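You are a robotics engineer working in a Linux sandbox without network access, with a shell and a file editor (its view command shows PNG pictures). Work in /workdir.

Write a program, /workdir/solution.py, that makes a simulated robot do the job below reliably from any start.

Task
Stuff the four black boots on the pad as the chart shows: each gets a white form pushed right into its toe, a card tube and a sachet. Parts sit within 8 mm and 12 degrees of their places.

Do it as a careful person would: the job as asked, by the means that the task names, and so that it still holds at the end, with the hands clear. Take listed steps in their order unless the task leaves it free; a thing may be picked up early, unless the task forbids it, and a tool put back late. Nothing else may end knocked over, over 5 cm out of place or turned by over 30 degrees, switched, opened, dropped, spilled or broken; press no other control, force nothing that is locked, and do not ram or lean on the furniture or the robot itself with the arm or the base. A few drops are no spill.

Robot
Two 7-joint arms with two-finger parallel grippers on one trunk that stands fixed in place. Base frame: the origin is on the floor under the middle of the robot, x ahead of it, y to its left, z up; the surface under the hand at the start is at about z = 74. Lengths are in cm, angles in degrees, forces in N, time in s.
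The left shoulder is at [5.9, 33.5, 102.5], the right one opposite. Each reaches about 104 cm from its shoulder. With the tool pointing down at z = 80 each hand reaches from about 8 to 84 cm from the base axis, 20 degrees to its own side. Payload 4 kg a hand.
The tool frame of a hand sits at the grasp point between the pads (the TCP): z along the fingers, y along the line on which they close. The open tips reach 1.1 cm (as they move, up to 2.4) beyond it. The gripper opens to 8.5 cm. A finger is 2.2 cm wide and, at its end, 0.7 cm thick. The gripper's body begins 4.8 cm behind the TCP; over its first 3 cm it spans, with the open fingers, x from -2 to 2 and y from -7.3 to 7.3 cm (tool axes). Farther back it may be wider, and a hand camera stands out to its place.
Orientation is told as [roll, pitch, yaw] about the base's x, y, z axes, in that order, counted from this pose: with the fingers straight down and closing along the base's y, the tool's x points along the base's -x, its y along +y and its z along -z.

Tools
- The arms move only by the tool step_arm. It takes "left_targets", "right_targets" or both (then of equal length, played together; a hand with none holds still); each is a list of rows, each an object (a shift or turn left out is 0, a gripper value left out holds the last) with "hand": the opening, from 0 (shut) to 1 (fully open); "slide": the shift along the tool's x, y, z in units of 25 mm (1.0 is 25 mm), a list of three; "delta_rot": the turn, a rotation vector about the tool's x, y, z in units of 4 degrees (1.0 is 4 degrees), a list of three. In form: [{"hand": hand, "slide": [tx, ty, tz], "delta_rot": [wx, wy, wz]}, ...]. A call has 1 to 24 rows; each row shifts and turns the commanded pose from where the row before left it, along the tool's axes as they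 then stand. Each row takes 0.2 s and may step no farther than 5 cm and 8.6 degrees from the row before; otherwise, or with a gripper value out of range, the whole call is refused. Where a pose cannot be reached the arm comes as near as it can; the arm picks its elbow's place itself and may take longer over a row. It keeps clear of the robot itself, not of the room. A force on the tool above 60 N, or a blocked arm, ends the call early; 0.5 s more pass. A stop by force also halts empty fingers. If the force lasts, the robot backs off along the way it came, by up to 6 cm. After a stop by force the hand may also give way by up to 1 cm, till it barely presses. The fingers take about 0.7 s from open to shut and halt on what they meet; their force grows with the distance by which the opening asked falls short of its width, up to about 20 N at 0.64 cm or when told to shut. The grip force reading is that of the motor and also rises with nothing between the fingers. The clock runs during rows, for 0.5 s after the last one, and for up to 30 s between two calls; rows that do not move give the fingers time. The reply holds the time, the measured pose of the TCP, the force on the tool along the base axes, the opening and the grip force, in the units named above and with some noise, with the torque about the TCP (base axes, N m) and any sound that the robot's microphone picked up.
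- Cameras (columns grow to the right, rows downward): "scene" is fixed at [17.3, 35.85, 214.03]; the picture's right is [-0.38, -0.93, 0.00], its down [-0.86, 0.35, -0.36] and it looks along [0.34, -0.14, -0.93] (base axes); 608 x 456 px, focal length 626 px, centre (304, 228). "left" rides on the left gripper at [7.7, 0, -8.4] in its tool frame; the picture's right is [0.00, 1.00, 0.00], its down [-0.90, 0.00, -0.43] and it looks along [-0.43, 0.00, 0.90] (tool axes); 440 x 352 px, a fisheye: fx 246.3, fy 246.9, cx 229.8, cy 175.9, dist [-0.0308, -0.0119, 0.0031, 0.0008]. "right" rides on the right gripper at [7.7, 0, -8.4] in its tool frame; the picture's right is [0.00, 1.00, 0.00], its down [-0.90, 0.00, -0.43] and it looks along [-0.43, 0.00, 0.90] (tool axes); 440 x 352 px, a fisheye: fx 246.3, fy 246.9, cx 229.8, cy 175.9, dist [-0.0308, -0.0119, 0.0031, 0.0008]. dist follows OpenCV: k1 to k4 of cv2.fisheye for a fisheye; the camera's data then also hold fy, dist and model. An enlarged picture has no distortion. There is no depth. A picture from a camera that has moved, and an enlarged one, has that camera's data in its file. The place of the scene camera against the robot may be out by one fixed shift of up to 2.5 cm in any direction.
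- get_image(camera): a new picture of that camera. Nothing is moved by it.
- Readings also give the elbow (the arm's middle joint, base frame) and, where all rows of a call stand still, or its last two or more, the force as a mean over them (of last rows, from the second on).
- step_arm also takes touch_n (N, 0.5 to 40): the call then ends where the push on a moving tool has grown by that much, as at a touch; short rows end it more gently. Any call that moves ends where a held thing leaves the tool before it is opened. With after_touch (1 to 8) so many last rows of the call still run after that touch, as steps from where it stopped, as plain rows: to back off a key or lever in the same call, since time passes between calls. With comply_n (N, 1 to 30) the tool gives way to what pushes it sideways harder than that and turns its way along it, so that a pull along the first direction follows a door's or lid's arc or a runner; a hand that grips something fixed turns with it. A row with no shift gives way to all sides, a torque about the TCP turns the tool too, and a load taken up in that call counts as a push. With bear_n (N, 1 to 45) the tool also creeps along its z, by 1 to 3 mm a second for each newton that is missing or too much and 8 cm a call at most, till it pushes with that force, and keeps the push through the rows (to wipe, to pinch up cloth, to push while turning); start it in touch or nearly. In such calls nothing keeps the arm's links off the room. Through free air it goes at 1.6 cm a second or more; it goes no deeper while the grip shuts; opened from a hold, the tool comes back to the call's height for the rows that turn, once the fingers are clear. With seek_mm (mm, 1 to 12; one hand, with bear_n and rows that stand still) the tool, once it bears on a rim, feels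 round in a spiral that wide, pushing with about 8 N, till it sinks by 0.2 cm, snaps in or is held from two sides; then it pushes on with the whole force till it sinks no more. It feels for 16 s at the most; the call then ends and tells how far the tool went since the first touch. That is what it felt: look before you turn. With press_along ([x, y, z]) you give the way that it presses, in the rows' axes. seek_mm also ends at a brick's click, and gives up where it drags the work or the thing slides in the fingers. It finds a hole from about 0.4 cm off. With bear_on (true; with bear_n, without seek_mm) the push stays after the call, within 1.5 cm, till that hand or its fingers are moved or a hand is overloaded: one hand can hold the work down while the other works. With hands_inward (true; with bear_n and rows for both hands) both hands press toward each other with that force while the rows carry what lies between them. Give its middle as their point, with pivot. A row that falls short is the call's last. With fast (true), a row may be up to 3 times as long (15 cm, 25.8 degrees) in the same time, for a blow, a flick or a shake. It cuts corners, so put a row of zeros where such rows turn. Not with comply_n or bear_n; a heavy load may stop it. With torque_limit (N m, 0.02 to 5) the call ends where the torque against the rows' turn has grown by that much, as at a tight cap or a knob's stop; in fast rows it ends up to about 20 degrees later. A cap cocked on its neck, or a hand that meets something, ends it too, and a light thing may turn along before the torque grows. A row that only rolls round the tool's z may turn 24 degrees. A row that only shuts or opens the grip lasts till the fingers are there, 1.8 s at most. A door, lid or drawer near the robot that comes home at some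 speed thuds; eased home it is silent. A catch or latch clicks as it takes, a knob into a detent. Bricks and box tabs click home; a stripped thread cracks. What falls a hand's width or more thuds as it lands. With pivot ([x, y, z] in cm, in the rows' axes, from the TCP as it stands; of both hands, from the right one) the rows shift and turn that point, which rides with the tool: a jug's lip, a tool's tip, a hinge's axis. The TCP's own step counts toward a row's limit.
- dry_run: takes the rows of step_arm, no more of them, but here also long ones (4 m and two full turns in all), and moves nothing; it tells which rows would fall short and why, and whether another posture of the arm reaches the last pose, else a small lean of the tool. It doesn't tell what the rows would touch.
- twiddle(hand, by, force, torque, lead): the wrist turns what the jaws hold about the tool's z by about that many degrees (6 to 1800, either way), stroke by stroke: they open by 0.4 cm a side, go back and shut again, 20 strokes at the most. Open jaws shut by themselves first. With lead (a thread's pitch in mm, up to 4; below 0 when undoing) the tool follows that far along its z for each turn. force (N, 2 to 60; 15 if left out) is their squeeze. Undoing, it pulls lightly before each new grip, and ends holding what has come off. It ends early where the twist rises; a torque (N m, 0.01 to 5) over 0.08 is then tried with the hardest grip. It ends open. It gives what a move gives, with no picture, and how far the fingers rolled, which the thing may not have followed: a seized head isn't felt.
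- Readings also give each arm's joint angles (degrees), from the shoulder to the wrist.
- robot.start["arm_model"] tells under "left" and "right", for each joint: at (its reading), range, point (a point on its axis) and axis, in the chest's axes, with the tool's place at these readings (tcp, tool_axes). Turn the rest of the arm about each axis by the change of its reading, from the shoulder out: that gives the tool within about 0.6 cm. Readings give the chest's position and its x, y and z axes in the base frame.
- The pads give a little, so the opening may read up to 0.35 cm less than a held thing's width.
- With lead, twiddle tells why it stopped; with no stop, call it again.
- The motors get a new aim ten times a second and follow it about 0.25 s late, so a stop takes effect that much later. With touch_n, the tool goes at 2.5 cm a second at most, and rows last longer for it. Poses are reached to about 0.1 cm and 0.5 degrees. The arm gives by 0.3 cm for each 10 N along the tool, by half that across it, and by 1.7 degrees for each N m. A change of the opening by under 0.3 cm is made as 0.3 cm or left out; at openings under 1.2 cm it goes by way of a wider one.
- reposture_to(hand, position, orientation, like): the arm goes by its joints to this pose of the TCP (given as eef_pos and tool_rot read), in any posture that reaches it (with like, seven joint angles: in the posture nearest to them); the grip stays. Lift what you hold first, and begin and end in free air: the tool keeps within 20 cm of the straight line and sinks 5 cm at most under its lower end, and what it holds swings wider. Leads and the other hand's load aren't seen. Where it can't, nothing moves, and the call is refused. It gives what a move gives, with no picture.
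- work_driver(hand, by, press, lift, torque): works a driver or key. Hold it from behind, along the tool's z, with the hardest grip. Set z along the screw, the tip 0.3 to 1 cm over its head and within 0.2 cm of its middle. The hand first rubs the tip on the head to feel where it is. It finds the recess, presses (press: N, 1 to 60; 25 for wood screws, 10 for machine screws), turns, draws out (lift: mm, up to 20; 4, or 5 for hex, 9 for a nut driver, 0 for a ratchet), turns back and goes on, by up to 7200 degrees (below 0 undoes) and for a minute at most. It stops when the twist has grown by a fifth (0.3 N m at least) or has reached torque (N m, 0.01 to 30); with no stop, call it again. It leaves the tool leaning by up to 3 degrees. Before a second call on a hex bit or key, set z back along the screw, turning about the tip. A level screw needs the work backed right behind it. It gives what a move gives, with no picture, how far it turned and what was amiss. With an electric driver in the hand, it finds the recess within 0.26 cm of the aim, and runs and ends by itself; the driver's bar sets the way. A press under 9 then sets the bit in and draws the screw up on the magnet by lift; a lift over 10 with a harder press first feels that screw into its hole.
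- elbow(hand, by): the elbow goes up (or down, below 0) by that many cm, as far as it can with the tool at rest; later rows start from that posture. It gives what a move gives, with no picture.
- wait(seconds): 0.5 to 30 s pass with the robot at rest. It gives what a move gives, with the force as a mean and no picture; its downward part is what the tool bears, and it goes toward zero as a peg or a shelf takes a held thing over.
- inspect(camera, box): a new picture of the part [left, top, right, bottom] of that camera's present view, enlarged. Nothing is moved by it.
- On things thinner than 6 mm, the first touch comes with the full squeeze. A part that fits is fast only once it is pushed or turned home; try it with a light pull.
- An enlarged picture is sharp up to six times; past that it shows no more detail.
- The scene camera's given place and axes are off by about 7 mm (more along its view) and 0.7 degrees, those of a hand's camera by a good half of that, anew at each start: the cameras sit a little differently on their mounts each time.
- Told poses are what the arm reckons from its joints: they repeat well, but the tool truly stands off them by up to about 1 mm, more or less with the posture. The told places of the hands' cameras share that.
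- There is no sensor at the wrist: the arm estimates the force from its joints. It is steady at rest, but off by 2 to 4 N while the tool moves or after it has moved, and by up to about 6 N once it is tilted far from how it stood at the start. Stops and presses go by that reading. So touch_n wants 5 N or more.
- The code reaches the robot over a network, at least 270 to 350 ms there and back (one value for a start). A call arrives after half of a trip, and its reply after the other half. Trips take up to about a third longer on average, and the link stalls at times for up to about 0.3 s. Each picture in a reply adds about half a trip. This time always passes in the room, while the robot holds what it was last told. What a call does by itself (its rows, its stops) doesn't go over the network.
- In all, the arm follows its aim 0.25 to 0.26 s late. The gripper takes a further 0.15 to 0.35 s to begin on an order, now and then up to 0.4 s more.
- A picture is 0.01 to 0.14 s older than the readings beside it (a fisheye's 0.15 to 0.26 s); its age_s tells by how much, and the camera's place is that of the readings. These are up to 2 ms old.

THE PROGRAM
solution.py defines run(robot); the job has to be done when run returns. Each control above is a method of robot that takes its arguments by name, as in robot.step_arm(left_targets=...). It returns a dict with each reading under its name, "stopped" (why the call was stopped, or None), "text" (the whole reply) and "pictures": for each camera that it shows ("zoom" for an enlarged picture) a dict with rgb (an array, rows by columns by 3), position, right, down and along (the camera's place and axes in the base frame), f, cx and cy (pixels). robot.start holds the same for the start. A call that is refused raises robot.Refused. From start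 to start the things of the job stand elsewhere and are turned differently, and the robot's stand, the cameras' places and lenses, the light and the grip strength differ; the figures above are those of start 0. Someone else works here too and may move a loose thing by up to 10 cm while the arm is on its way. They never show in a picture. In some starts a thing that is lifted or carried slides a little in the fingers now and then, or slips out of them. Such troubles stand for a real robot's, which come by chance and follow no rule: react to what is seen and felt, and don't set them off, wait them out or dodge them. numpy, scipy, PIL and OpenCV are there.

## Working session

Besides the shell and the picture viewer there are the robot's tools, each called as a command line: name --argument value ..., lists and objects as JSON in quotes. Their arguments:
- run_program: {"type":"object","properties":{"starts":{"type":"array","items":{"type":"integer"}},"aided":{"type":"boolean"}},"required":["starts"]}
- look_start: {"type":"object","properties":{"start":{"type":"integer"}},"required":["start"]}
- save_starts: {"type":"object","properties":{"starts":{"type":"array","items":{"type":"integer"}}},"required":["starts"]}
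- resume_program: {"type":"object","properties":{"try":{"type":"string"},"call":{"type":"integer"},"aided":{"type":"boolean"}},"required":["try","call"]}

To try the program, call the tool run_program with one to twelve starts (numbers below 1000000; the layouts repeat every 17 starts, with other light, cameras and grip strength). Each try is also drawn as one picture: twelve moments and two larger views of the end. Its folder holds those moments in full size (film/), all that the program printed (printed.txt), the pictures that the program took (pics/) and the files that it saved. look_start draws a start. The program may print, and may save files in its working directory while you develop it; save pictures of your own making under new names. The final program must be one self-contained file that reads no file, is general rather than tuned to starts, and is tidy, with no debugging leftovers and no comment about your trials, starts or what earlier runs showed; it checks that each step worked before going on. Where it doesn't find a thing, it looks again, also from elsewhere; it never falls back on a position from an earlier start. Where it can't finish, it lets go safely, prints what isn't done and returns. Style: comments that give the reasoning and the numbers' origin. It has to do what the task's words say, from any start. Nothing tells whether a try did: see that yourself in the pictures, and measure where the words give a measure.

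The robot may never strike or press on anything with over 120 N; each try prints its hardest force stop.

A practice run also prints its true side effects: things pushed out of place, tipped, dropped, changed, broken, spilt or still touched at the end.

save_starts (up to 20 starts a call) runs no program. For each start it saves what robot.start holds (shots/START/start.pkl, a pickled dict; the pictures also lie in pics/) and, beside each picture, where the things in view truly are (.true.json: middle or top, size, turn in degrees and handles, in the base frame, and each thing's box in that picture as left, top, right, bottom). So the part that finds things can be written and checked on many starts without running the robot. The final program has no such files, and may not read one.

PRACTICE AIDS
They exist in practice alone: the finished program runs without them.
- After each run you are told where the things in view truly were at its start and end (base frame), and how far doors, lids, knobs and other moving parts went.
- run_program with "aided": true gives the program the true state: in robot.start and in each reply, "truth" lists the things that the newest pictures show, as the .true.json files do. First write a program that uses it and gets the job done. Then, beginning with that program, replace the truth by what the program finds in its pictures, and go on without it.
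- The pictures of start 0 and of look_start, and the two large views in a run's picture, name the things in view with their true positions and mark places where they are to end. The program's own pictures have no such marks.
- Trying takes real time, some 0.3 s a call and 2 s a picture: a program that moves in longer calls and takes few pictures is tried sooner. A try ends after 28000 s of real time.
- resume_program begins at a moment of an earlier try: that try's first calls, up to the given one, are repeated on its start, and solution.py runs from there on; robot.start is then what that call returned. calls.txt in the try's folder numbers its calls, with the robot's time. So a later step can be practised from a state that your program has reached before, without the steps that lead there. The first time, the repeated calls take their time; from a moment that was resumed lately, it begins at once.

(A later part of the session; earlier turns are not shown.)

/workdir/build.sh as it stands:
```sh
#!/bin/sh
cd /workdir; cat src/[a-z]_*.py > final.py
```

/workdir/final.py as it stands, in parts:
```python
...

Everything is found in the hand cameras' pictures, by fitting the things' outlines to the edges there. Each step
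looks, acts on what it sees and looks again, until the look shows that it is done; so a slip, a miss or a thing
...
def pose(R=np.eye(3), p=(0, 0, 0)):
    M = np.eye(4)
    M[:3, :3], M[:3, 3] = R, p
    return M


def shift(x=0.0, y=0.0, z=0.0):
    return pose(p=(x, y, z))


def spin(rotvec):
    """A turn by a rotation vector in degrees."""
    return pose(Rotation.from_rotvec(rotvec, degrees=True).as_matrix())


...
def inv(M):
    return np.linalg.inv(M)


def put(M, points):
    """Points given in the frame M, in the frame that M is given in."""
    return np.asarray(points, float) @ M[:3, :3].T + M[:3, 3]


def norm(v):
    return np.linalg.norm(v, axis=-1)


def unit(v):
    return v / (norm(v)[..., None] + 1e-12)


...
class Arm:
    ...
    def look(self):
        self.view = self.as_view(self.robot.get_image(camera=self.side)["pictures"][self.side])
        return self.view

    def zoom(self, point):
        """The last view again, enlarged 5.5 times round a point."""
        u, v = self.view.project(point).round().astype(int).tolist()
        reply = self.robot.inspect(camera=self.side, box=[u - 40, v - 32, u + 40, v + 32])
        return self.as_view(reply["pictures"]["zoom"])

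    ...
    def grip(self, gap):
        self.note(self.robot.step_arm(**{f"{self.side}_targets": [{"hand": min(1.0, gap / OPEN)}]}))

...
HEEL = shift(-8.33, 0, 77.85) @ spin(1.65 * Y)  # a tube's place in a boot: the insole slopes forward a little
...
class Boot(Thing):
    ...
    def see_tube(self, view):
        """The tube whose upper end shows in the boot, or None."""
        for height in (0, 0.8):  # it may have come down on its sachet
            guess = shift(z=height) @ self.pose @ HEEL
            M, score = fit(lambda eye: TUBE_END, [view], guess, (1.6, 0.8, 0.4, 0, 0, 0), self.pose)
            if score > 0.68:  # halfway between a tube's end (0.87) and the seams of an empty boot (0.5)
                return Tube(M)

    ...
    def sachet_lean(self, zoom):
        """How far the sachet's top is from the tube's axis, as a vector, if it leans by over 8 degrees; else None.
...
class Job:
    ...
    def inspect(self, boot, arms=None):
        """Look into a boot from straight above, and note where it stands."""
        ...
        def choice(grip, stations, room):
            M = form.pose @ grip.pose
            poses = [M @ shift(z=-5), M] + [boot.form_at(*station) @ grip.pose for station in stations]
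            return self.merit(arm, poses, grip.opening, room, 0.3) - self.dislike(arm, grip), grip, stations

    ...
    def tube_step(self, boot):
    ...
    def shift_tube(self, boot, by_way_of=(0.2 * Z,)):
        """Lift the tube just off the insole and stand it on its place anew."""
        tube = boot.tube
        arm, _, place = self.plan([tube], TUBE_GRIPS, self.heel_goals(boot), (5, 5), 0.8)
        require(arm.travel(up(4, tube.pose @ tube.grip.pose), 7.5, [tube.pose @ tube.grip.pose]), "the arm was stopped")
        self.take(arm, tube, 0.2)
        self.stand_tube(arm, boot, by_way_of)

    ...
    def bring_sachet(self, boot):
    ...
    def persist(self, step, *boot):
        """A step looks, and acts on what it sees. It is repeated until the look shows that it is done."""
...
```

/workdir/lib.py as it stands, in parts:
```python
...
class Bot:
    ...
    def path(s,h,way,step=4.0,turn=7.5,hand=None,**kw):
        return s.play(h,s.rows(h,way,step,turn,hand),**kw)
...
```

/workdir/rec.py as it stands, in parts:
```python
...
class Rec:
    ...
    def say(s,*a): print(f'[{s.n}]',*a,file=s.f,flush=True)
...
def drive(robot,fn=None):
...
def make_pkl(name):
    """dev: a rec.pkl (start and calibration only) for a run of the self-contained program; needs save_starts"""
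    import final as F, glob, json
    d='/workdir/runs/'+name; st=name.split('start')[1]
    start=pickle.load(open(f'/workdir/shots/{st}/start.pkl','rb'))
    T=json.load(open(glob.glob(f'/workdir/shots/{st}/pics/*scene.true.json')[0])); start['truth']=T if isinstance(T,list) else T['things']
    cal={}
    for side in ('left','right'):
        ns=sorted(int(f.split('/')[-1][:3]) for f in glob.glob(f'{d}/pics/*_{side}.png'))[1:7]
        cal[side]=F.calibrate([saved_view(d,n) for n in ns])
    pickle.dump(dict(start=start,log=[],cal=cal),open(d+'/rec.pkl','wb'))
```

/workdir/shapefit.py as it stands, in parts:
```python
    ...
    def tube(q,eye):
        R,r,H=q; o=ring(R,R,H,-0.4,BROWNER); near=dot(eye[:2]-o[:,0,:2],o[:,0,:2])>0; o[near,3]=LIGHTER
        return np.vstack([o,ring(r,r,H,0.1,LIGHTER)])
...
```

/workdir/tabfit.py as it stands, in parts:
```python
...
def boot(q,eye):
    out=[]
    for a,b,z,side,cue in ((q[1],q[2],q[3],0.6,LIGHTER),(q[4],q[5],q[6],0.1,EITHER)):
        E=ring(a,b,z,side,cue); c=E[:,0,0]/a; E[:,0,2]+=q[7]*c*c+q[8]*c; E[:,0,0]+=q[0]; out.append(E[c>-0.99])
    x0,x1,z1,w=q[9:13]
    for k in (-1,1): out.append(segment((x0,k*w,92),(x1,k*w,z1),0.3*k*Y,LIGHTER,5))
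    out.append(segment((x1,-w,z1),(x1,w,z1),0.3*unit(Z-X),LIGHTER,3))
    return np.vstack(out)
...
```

```bash
cd /workdir && cat > exp5.py <<'E'
"""dev: sachets are let go askew, then stood up by one of several strokes"""
import sys; sys.path.insert(0,'/workdir')
import numpy as np
from rec import drive
from final import *
import final as F
def state(job,r,boot):
    boot.tube=boot.see_tube(job.inspect(boot)); z=job.working.zoom(put(boot.tube.pose,4.5*Z)); a=boot.sachet_lean(z)
    H=boot.pose@HEEL; T=[e for e in r.log if e['truth'] and e['name']=='get_image'][-1]['truth']
    S=[t for t in T if 'sachet' in t['name'] and norm(t['centre']-H[:3,3])<7]
    tilt=min(S[0]['tilt'],180-S[0]['tilt']) if S else -1
    b=norm((inv(boot.mark)@boot.pose)[:2,3]); high=boot.tube.pose[2,3]-HEEL[2,3]>0.6
    r.say('STATE',a,S[:1],(inv(H)@boot.tube.pose)[:3,3])
    print(f"{tilt}{'' if a is None else '*'}{'H' if high else ''}{f'(B{b:.1f})' if b>0.45 else ''}",end=' ')
    return a,tilt
def stroke(job,boot,aside,corners,n=10):
    ahead = np.cross(aside, Z) * np.sign(np.cross(aside, Z) @ boot.pose[:3, 0])
    c=[a*ahead+b*aside+z*Z for a,b,z in corners]
    job.shift_tube(boot, np.vstack([np.linspace(a, b, n) for a, b in zip(c, c[1:])]))
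def upset(job,boot,s):
    c=[0.15*Z]+[boot.pose[:3,:3]@(w,s*a,z) for w,a,z in [(0,-0.7,4),(0.8,-0.7,4),(0.8,0.75,4),(0.8,0.75,4),(0.3,0.2,4),(0.2,0,0.2),(0,0,0.15)]]
    job.shift_tube(boot,np.vstack([np.linspace(a,b,n+1)[1:] for a,b,n in zip(c,c[1:],(5,2,1,2,2,3,1))]))
W=dict(
A=[(0,0,.15),(.95,0,2.8),(1.15,0,.15),(.4,0,.15),(-.15,0,2.8),(-.2,0,.15)],
B=[(0,0,.1),(.2,.7,.1),(.2,0,.15),(.95,0,2.8),(1.15,0,.15),(.4,0,.15),(-.15,0,2.8),(-.2,0,.15)],
D=[(0,0,.1),(.2,.7,.1),(.3,-.5,1),(.95,-.4,2.8),(1.15,-.2,.15),(.4,0,.15),(-.15,0,2.8),(-.2,0,.15)],
)
def treat(job,r,boot,name,n=4):
    print(name+':',end=' ')
    a,t=state(job,r,boot)
    for k in range(n):
        if a is None: break
        stroke(job,boot,unit(a),W[name]); a,t=state(job,r,boot)
    print('|',end=' ')
    return a,t
def run_with(robot,names,seed=0):
    def go(job,r):
        rng=np.random.default_rng(seed+int(robot.start['pictures']['scene']['rgb'].astype(int).sum()))
        job.persist(job.take_stock)
        for b in job.boots:
            if not job.persist(job.tube_step,b): return
        plan=job.plan
        def plan2(things,grips,*a):
            arm,thing,M=plan(things,grips,*a)
            if thing.name=='sachet':
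                S=M@inv(thing.grip.pose)@shift(z=2.5)
                M=S@shift(0,rng.uniform(-.2,.2),0)@spin(rng.choice((-1,1))*rng.uniform(5,12)*X)@inv(S)@M
            return arm,thing,M
        job.plan=plan2
        for b in job.boots[::-1]:
            def once(b):
                job.tube_step(b); job.bring_sachet(b); return True
            job.persist(once,b)
        k=int(rng.integers(9)); print(f'[{r.n}]',end=' ')
        for i,b in enumerate(job.boots):
            try: treat(job,r,b,names[(i+k)%len(names)])
            except Trouble as e: print(e)
        print()
    drive(robot,go)
E
cat > solution.py <<'E'
import sys; sys.path.insert(0,'/workdir')
import exp5
def run(robot): exp5.run_with(robot,'ABD')
E
```

```text
(no output)
```

run_program --starts '[1,3,4,6,9,11,12,14]' --aided true

```text
start 1: the program ran to its end; ended at 637 s after 317 calls; force stops 0; side effects: none; picture: runs/077_start1/film.png
truly, at the start (base frame, cm): marked boot pad middle [53.9, 26.7, 74.2], turned -91.0 degrees; left black boot middle [54.0, 44.9, 84.2], turned -1.0 degrees; right black boot middle [53.9, 33.7, 84.2], turned -1.0 degrees; left black boot middle [53.7, 19.7, 84.2], turned -1.0 degrees; right black boot middle [53.6, 8.5, 84.2], turned -1.0 degrees; white shoe form middle [41.8, 58.9, 78.9], turned -2.0 degrees; card tube middle [49.7, -7.9, 82.0], turned -117.0 degrees; silica gel sachet middle [35.8, -7.7, 77.1], turned -92.0 degrees; white shoe form middle [41.2, 73.1, 78.9], turned -19.0 degrees; card tube middle [70.1, -25.4, 82.0], turned -46.0 degrees; silica gel sachet middle [35.5, -14.9, 77.1], turned -92.0 degrees; white shoe form middle [62.5, 58.8, 78.9], turned 1.0 degrees; card tube middle [72.5, -12.2,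 82.0], turned 126.0 degrees; silica gel sachet middle [40.7, -7.9, 77.1], turned -92.0 degrees; white shoe form middle [64.9, 69.8, 78.9], turned 19.0 degrees; card tube middle [61.5, -8.0, 82.0], turned -68.0 degrees
truly, at the end (base frame, cm): marked boot pad middle [53.9, 26.7, 74.2], turned -91.0 degrees; left black boot middle [54.0, 44.9, 84.2], turned -1.0 degrees; right black boot middle [53.9, 33.7, 84.2], turned -1.0 degrees; left black boot middle [53.7, 19.7, 84.2], turned -1.0 degrees; right black boot middle [53.6, 8.5, 84.2], turned -1.0 degrees; white shoe form middle [41.8, 58.9, 78.9], turned -2.0 degrees; card tube middle [45.5, 45.1, 85.7], turned -118.0 degrees; silica gel sachet middle [45.6, 8.8, 80.3], turned -176.0 degrees; white shoe form middle [41.2, 73.1, 78.9], turned -19.0 degrees; card tube middle [45.3, 8.5, 85.7], turned -45.0 degrees; white shoe form middle [62.5, 58.8, 78.9], turned 1.0 degrees; card tube middle [45.8, 20.0, 85.7], turned 110.0 degrees; white shoe form middle [64.9, 69.8, 78.9], turned 19.0 degrees; card tube middle [45.9, 33.8, 85.7], turned -69.0 degrees; sachet holder middle [38.1, -11.4, 75.1], turned -92.0 degrees; left sole middle [52.5, -50.9, 76.7], turned 0.0 degrees
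[240] D: -1* -1* -1 | A: 2 | B: 13 | D: 18* 15* 1 | 
cpu 52 calls 317 t 634.9

start 3: the program ran to its end; ended at 640 s after 320 calls; force stops 0; side effects: none; picture: runs/077_start3/film.png
truly, at the start (base frame, cm): marked boot pad middle [49.9, 15.7, 74.2], turned -88.0 degrees; left black boot middle [49.3, 33.8, 84.2], turned 2.0 degrees; right black boot middle [49.6, 22.7, 84.2], turned 2.0 degrees; left black boot middle [50.0, 8.6, 84.2], turned 2.0 degrees; right black boot middle [50.3, -2.5, 84.2], turned 2.0 degrees; white shoe form middle [42.0, 47.6, 78.9], turned 7.0 degrees; card tube middle [54.2, -16.6, 82.0], turned -111.0 degrees; silica gel sachet middle [39.4, -17.9, 77.1], turned -102.0 degrees; white shoe form middle [42.4, 62.3, 78.9], turned -1.0 degrees; card tube middle [63.4, -31.1, 82.0], turned -89.0 degrees; silica gel sachet middle [38.0, -25.0, 77.1], turned -102.0 degrees; white shoe form middle [65.0, 47.4, 78.9], turned -2.0 degrees; card tube middle [71.7, -10.7, 82.0], turned 166.0 degrees; silica gel sachet middle [44.3, -18.9, 77.1], turned -102.0 degrees; white shoe form middle [68.8, 60.9, 78.9], turned 4.0 degrees; card tube middle [73.7, -20.0, 82.0], turned 107.0 degrees
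truly, at the end (base frame, cm): marked boot pad middle [49.9, 15.7, 74.2], turned -88.0 degrees; left black boot middle [49.3, 33.8, 84.2], turned 2.0 degrees; right black boot middle [49.6, 22.7, 84.2], turned 2.0 degrees; left black boot middle [50.0, 8.6, 84.2], turned 2.0 degrees; right black boot middle [50.3, -2.5, 84.2], turned 2.0 degrees; white shoe form middle [42.0, 47.6, 78.9], turned 7.0 degrees; card tube middle [41.4, 33.7, 85.7], turned -95.0 degrees; silica gel sachet middle [42.4, -2.9, 80.3], turned -172.0 degrees; white shoe form middle [42.4, 62.3, 78.9], turned -1.0 degrees; card tube middle [42.1, -2.8, 85.7], turned -88.0 degrees; silica gel sachet middle [41.8, 22.2, 80.3], turned -180.0 degrees; white shoe form middle [65.0, 47.4, 78.9], turned -2.0 degrees; card tube middle [41.5, 22.2, 85.7], turned -162.0 degrees; silica gel sachet middle [42.1, 8.3, 80.3], turned -178.0 degrees; white shoe form middle [68.8, 60.9, 78.9], turned 4.0 degrees; card tube middle [41.7, 8.4, 85.7], turned 107.0 degrees
[243] A: -1 | B: 12 | D: 19* 2 | A: 20* 21* 20* 1 | 
cpu 55 calls 320 t 638.0

start 4: the program ran to its end; ended at 493 s after 258 calls; force stops 0; side effects: none; picture: runs/077_start4/film.png
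truly, at the start (base frame, cm): marked boot pad middle [48.4, 22.3, 74.2], turned -89.0 degrees; left black boot middle [48.1, 40.4, 84.2], turned 1.0 degrees; right black boot middle [48.3, 29.3, 84.2], turned 1.0 degrees; left black boot middle [48.4, 15.2, 84.2], turned 1.0 degrees; right black boot middle [48.6, 4.1, 84.2], turned 1.0 degrees; white shoe form middle [34.6, 53.0, 78.9], turned 3.0 degrees; card tube middle [51.8, -14.0, 82.0], turned -74.0 degrees; silica gel sachet middle [29.6, -11.7, 77.1], turned -78.0 degrees; white shoe form middle [36.8, 63.8, 78.9], turned -9.0 degrees; card tube middle [54.9, -26.0, 82.0], turned 41.0 degrees; silica gel sachet middle [31.0, -18.8, 77.1], turned -78.0 degrees; white shoe form middle [55.4, 53.1, 78.9], turned -2.0 degrees; card tube middle [60.2, -8.5, 82.0], turned 77.0 degrees; silica gel sachet middle [34.4, -10.7, 77.1], turned -78.0 degrees; white shoe form middle [67.6, 63.1, 78.9], turned -1.0 degrees; card tube middle [73.5, -14.4, 82.0], turned -43.0 degrees
truly, at the end (base frame, cm): marked boot pad middle [48.4, 22.3, 74.2], turned -89.0 degrees; left black boot middle [48.1, 40.4, 84.2], turned 1.0 degrees; right black boot middle [48.3, 29.3, 84.2], turned 1.0 degrees; left black boot middle [48.4, 15.2, 84.2], turned 1.0 degrees; right black boot middle [48.6, 4.1, 84.2], turned 1.0 degrees; white shoe form middle [34.6, 53.0, 78.9], turned 3.0 degrees; card tube middle [40.2, 29.0, 85.7], turned -74.0 degrees; silica gel sachet middle [40.9, 3.8, 80.3], turned -179.0 degrees; white shoe form middle [36.8, 63.8, 78.9], turned -9.0 degrees; card tube middle [40.4, 15.3, 85.7], turned 57.0 degrees; silica gel sachet middle [40.6, 29.1, 80.3], turned -179.0 degrees; white shoe form middle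 [55.4, 53.1, 78.9], turned -2.0 degrees; card tube middle [40.1, 40.4, 85.7], turned 76.0 degrees; silica gel sachet middle [40.7, 15.7, 80.3], turned -180.0 degrees; white shoe form middle [67.6, 63.1, 78.9], turned -1.0 degrees; card tube middle [40.6, 4.0, 85.7], turned -43.0 degrees
[241] B: -1 | D: 9 | A: 4 | B: 6 | 
cpu 48 calls 258 t 490.6

start 6: the program ran to its end; ended at 515 s after 273 calls; force stops 0; side effects: none; picture: runs/077_start6/film.png
truly, at the start (base frame, cm): marked boot pad middle [53.6, 16.8, 74.2], turned -89.0 degrees; left black boot middle [53.1, 34.9, 84.2], turned 1.0 degrees; right black boot middle [53.4, 23.8, 84.2], turned 1.0 degrees; left black boot middle [53.7, 9.7, 84.2], turned 1.0 degrees; right black boot middle [54.0, -1.4, 84.2], turned 1.0 degrees; white shoe form middle [40.1, 48.2, 78.9], turned 3.0 degrees; card tube middle [55.3, -17.4, 82.0], turned 152.0 degrees; silica gel sachet middle [37.0, -14.5, 77.1], turned -99.0 degrees; white shoe form middle [41.2, 59.7, 78.9], turned -2.0 degrees; card tube middle [47.7, -31.9, 82.0], turned -139.0 degrees; silica gel sachet middle [35.8, -21.6, 77.1], turned -99.0 degrees; white shoe form middle [62.3, 48.9, 78.9], turned 3.0 degrees; card tube middle [67.2, -13.8, 82.0], turned 19.0 degrees; silica gel sachet middle [41.9, -15.3, 77.1], turned -99.0 degrees; white shoe form middle [66.8, 59.1, 78.9], turned 10.0 degrees; card tube middle [66.0, -29.5, 82.0], turned -71.0 degrees
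truly, at the end (base frame, cm): marked boot pad middle [53.6, 16.7, 74.2], turned -89.0 degrees; left black boot middle [53.1, 34.9, 84.2], turned 2.0 degrees; right black boot middle [53.4, 23.8, 84.2], turned 1.0 degrees; left black boot middle [53.7, 9.7, 84.2], turned 1.0 degrees; right black boot middle [54.0, -1.4, 84.2], turned 1.0 degrees; white shoe form middle [40.1, 48.2, 78.9], turned 3.0 degrees; silica gel sachet middle [46.2, -1.6, 80.3], turned -179.0 degrees; white shoe form middle [41.2, 59.7, 78.9], turned -2.0 degrees; card tube middle [45.6, 9.7, 85.7], turned -137.0 degrees; white shoe form middle [62.3, 48.9, 78.9], turned 3.0 degrees; card tube middle [45.2, 23.5, 85.7], turned -9.0 degrees; white shoe form middle [66.8, 59.1, 78.9], turned 10.0 degrees; card tube middle [45.9, -1.8, 85.7], turned -70.0 degrees; sachet holder middle [38.8, -18.5, 75.1], turned -99.0 degrees; left sole middle [52.5, -60.9, 76.7], turned 0.0 degrees; sole rest middle [52.2, -55.0, 75.1], turned -90.0 degrees
[241] B: -1* -1 | D: 1 | A: 10 | B: 14 | 
cpu 48 calls 273 t 513.2

start 9: the program ran to its end; ended at 757 s after 380 calls; force stops 0; side effects: none; picture: runs/077_start9/film.png
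truly, at the start (base frame, cm): marked boot pad middle [53.9, 21.8, 74.2], turned -87.0 degrees; left black boot middle [52.9, 39.9, 84.2], turned 3.0 degrees; right black boot middle [53.5, 28.8, 84.2], turned 3.0 degrees; left black boot middle [54.1, 14.8, 84.2], turned 3.0 degrees; right black boot middle [54.6, 3.6, 84.2], turned 3.0 degrees; white shoe form middle [46.7, 53.0, 78.9], turned -1.0 degrees; card tube middle [66.6, -11.9, 82.0], turned -79.0 degrees; silica gel sachet middle [42.0, -13.1, 77.1], turned -60.0 degrees; white shoe form middle [46.1, 67.1, 78.9], turned 2.0 degrees; card tube middle [63.4, -23.3, 82.0], turned 99.0 degrees; silica gel sachet middle [45.5, -19.3, 77.1], turned -60.0 degrees; white shoe form middle [68.4, 53.7, 78.9], turned 1.0 degrees; card tube middle [77.6, -4.5, 82.0], turned 178.0 degrees; silica gel sachet middle [46.3, -10.6, 77.1], turned -60.0 degrees; white shoe form middle [66.4, 68.1, 78.9], turned 24.0 degrees; card tube middle [81.2, -13.4, 82.0], turned -50.0 degrees
truly, at the end (base frame, cm): marked boot pad middle [53.9, 21.7, 74.2], turned -87.0 degrees; left black boot middle [52.9, 39.7, 84.2], turned 4.0 degrees; right black boot middle [53.5, 28.7, 84.2], turned 3.0 degrees; left black boot middle [54.1, 14.7, 84.2], turned 3.0 degrees; right black boot middle [54.6, 3.6, 84.2], turned 3.0 degrees; white shoe form middle [46.7, 53.0, 78.9], turned -1.0 degrees; card tube middle [44.6, 39.4, 85.7], turned -93.0 degrees; white shoe form middle [46.1, 67.1, 78.9], turned 2.0 degrees; card tube middle [45.7, 14.5, 85.7], turned 118.0 degrees; white shoe form middle [68.4, 53.7, 78.9], turned 1.0 degrees; card tube middle [46.7, 3.1, 85.7], turned -166.0 degrees; silica gel sachet middle [47.0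, 3.2, 80.3], turned -179.0 degrees; white shoe form middle [66.4, 68.1, 78.9], turned 24.0 degrees; card tube middle [45.6, 28.2, 85.7], turned -17.0 degrees; sachet holder middle [45.9, -15.0, 75.1], turned -60.0 degrees; left sole middle [57.4, -55.9, 76.7], turned 0.0 degrees
[104] Trouble: the tube slipped out.
[286] D: 20* 21* 23* 25* 19* | A: -1 | B: 14* 1 | D: 11 | 
cpu 59 calls 380 t 755.0

start 11: the program ran to its end; ended at 572 s after 293 calls; force stops 0; side effects: none; picture: runs/077_start11/film.png
truly, at the start (base frame, cm): marked boot pad middle [55.0, 16.5, 74.2], turned -90.0 degrees; left black boot middle [54.9, 34.7, 84.2], turned 0.0 degrees; right black boot middle [54.9, 23.6, 84.2], turned 0.0 degrees; left black boot middle [54.9, 9.5, 84.2], turned 0.0 degrees; right black boot middle [54.9, -1.6, 84.2], turned 0.0 degrees; white shoe form middle [42.1, 48.4, 78.9], turned -3.0 degrees; card tube middle [54.2, -19.6, 82.0], turned -83.0 degrees; silica gel sachet middle [40.5, -16.7, 77.1], turned -101.0 degrees; white shoe form middle [41.5, 59.6, 78.9], turned -7.0 degrees; card tube middle [63.0, -21.1, 82.0], turned -173.0 degrees; silica gel sachet middle [39.1, -23.8, 77.1], turned -101.0 degrees; white shoe form middle [62.5, 47.0, 78.9], turned -4.0 degrees; card tube middle [62.8, -12.4, 82.0], turned -137.0 degrees; silica gel sachet middle [45.4, -17.7, 77.1], turned -101.0 degrees; white shoe form middle [62.7, 58.4, 78.9], turned -5.0 degrees; card tube middle [62.2, -36.2, 82.0], turned -24.0 degrees
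truly, at the end (base frame, cm): marked boot pad middle [55.0, 16.5, 74.2], turned -90.0 degrees; left black boot middle [54.9, 34.7, 84.2], turned 0.0 degrees; right black boot middle [54.9, 23.6, 84.2], turned 0.0 degrees; left black boot middle [54.9, 9.5, 84.2], turned 0.0 degrees; right black boot middle [54.9, -1.6, 84.2], turned 0.0 degrees; white shoe form middle [42.1, 48.4, 78.9], turned -3.0 degrees; card tube middle [46.8, 23.5, 85.7], turned -113.0 degrees; silica gel sachet middle [46.9, -1.5, 80.3], turned -179.0 degrees; white shoe form middle [41.5, 59.6, 78.9], turned -7.0 degrees; card tube middle [46.9, 9.6, 85.7], turned -172.0 degrees; white shoe form middle [62.5, 47.0, 78.9], turned -4.0 degrees; card tube middle [46.9, 34.7, 85.7], turned -137.0 degrees; white shoe form middle [62.7, 58.4, 78.9], turned -5.0 degrees; card tube middle [46.6, -1.6, 85.7], turned -22.0 degrees; sachet holder middle [42.2, -20.7, 75.1], turned -101.0 degrees; left sole middle [52.4, -60.9, 76.7], turned 0.0 degrees
[246] D: -1 | A: 12* 1 | B: 6 | D: 14* 1 | 
cpu 53 calls 293 t 570.1

start 12: the program ran to its end; ended at 584 s after 305 calls; force stops 0; side effects: none; picture: runs/077_start12/film.png
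truly, at the start (base frame, cm): marked boot pad middle [46.1, 12.3, 74.2], turned -90.0 degrees; left black boot middle [46.0, 30.5, 84.2], turned 0.0 degrees; right black boot middle [46.0, 19.3, 84.2], turned 0.0 degrees; left black boot middle [46.0, 5.3, 84.2], turned 0.0 degrees; right black boot middle [46.1, -5.9, 84.2], turned 0.0 degrees; white shoe form middle [37.4, 42.6, 78.9], turned 1.0 degrees; card tube middle [58.8, -21.5, 82.0], turned -115.0 degrees; silica gel sachet middle [35.0, -19.7, 77.1], turned -99.0 degrees; white shoe form middle [35.8, 54.9, 78.9], turned -16.0 degrees; card tube middle [48.9, -27.8, 82.0], turned -29.0 degrees; silica gel sachet middle [33.8, -26.8, 77.1], turned -99.0 degrees; white shoe form middle [55.4, 43.0, 78.9], turned 3.0 degrees; card tube middle [74.2, -15.1, 82.0], turned 80.0 degrees; silica gel sachet middle [39.9, -20.5, 77.1], turned -99.0 degrees; white shoe form middle [60.1, 55.6, 78.9], turned -8.0 degrees; card tube middle [55.2, -37.5, 82.0], turned -30.0 degrees
truly, at the end (base frame, cm): marked boot pad middle [46.1, 12.3, 74.2], turned -90.0 degrees; left black boot middle [46.0, 30.5, 84.2], turned 0.0 degrees; right black boot middle [46.0, 19.3, 84.2], turned 0.0 degrees; left black boot middle [46.0, 5.3, 84.2], turned 0.0 degrees; right black boot middle [46.1, -5.9, 84.2], turned 0.0 degrees; white shoe form middle [37.4, 42.6, 78.9], turned 1.0 degrees; card tube middle [37.6, 30.6, 85.7], turned -115.0 degrees; silica gel sachet middle [38.1, -5.8, 80.3], turned -180.0 degrees; white shoe form middle [35.8, 54.9, 78.9], turned -16.0 degrees; card tube middle [38.0, 19.1, 85.7], turned -23.0 degrees; silica gel sachet middle [38.4, 19.0, 80.3], turned -180.0 degrees; white shoe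 form middle [55.4, 43.0, 78.9], turned 3.0 degrees; card tube middle [38.0, 5.2, 85.7], turned 66.0 degrees; white shoe form middle [60.1, 55.6, 78.9], turned -8.0 degrees; card tube middle [37.7, -5.9, 85.7], turned -23.0 degrees; sachet holder middle [36.8, -23.6, 75.1], turned -99.0 degrees
[153] Trouble: the tube slipped out.
[273] A: -1* -1 | B: 1 | D: 2 | A: 11 | 
cpu 57 calls 305 t 582.3

start 14: the program ran to its end; ended at 710 s after 341 calls; force stops 0; side effects: none; picture: runs/077_start14/film.png
truly, at the start (base frame, cm): marked boot pad middle [48.7, 27.0, 74.2], turned -90.0 degrees; left black boot middle [48.6, 45.2, 84.2], turned 0.0 degrees; right black boot middle [48.6, 34.1, 84.2], turned 0.0 degrees; left black boot middle [48.7, 20.0, 84.2], turned 0.0 degrees; right black boot middle [48.7, 8.9, 84.2], turned 0.0 degrees; white shoe form middle [35.7, 57.8, 78.9], turned 0.0 degrees; card tube middle [51.5, -6.6, 82.0], turned -69.0 degrees; silica gel sachet middle [34.6, -4.1, 77.1], turned -95.0 degrees; white shoe form middle [35.9, 72.5, 78.9], turned 1.0 degrees; card tube middle [48.0, -21.8, 82.0], turned -1.0 degrees; silica gel sachet middle [34.0, -11.3, 77.1], turned -95.0 degrees; white shoe form middle [56.3, 58.3, 78.9], turned -4.0 degrees; card tube middle [78.4, 1.9, 82.0], turned 159.0 degrees; silica gel sachet middle [39.6, -4.5, 77.1], turned -95.0 degrees; white shoe form middle [62.2, 70.7, 78.9], turned 9.0 degrees; card tube middle [65.3, -4.3, 82.0], turned -170.0 degrees
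truly, at the end (base frame, cm): marked boot pad middle [48.7, 27.0, 74.2], turned -90.0 degrees; left black boot middle [48.6, 45.2, 84.2], turned 0.0 degrees; right black boot middle [48.6, 34.0, 84.2], turned 0.0 degrees; left black boot middle [48.7, 20.0, 84.2], turned 0.0 degrees; right black boot middle [48.7, 8.9, 84.2], turned 0.0 degrees; white shoe form middle [35.7, 57.8, 78.9], turned 0.0 degrees; card tube middle [40.4, 45.4, 85.7], turned -74.0 degrees; silica gel sachet middle [40.9, 9.1, 80.3], turned 177.0 degrees; white shoe form middle [35.9, 72.5, 78.9], turned 1.0 degrees; card tube middle [40.7, 20.1, 85.7], turned 15.0 degrees; white shoe form middle [56.3, 58.3, 78.9], turned -4.0 degrees; card tube middle [40.5, 8.9, 85.7], turned 131.0 degrees; white shoe form middle [62.2, 70.7, 78.9], turned 9.0 degrees; card tube middle [41.0, 34.0, 85.7], turned -155.0 degrees; sachet holder middle [36.7, -7.9, 75.1], turned -95.0 degrees; left sole middle [47.5, -50.9, 76.7], turned 0.0 degrees
[203] Trouble: the right arm finds no way to [ 41.  21. 102.].
[294] D: 22* 1 | A: -1 | B: 2 | D: 16* 1 | 
cpu 79 calls 341 t 707.5
```

```bash
cd /workdir && cp fallback6.py solution.py && ./build.sh && cmp final.py fallback6.py; wc -l src/*.py final.py; ls
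```

```text
     8 src/a_a_doc.py
   129 src/a_base.py
   225 src/b_arm.py
   331 src/d_view.py
   140 src/e_shapes.py
   301 src/f_things.py
    51 src/g_grips.py
   624 src/h_job.py
  1809 final.py
  3618 total
__pycache__
aided.py
ba.py
build.sh
cands.pkl
cases.pkl
charts.pkl
cl.npz
dev.py
drops.py
ds.py
ed1.py
ed2.py
ed3.py
edlib.py
elb.pkl
exp1.py
exp2.py
exp3.py
exp4.py
exp5.py
fallback1.py
fallback2.py
fallback3.py
fallback4.py
fallback5.py
fallback6.py
final.py
final44.py
final_064.py
flat.pkl
formS.npy
formfit.py
formfit2.py
formfit3.py
formfit4.py
formp.npy
formset.pkl
geo.py
grid.py
hyp.npy
inject.py
inject2.py
lay.py
lg.sh
lib.py
lying.npy
mkforms.py
mont.py
moved.py
pics
plan1.py
plan2.py
plan3.py
plan4.py
ps.py
racks.pkl
reach.py
rec.py
rect.py
rect2.py
ribs.npy
rumset.pkl
runs
scan.pkl
scan.py
sdf.npy
shapefit.py
shots
sift.pkl
solution.py
src
src_old17
src_old27
src_old30
src_old36
src_old44
src_old45
src_old51
src_old55
src_old64
src_old68
src_old75
start0
steep.pkl
stub.py
stub_moved.py
t.py
t1.py
t10.py
t11.py
t12.py
t13.py
t14.py
t15.py
t16.py
t17.py
t18.py
t19.py
t2.py
t20.py
t21.py
t22.py
t23.py
t24.py
t25.py
t26.py
t27.py
t28.py
t29.py
t3.py
t30.py
t31.py
t32.py
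t33.py
t34.py
t35.py
t36.py
t37.py
t38.py
t39.py
t4.py
t40.py
t41.py
t42.py
t43.py
t44.py
t45.py
t46.py
t47.py
t48.py
t49.py
t5.py
t50.py
t51.py
t52.py
t53.py
t54.py
t55.py
t56.py
t57.py
t58.py
t59.py
t6.py
t60.py
t61.py
t62.py
t63.py
t64.py
t65.py
t66.py
t67.py
t68.py
t69.py
t7.py
t70.py
t71.py
t72.py
t73.py
t74.py
t75.py
t76.py
t77.py
t78.py
t79.py
t8.py
t80.py
t81.py
t82.py
t83.py
t84.py
t85.py
t86.py
t9.py
tabfit.py
v
vis.py
zooms.pkl
zs.py
```

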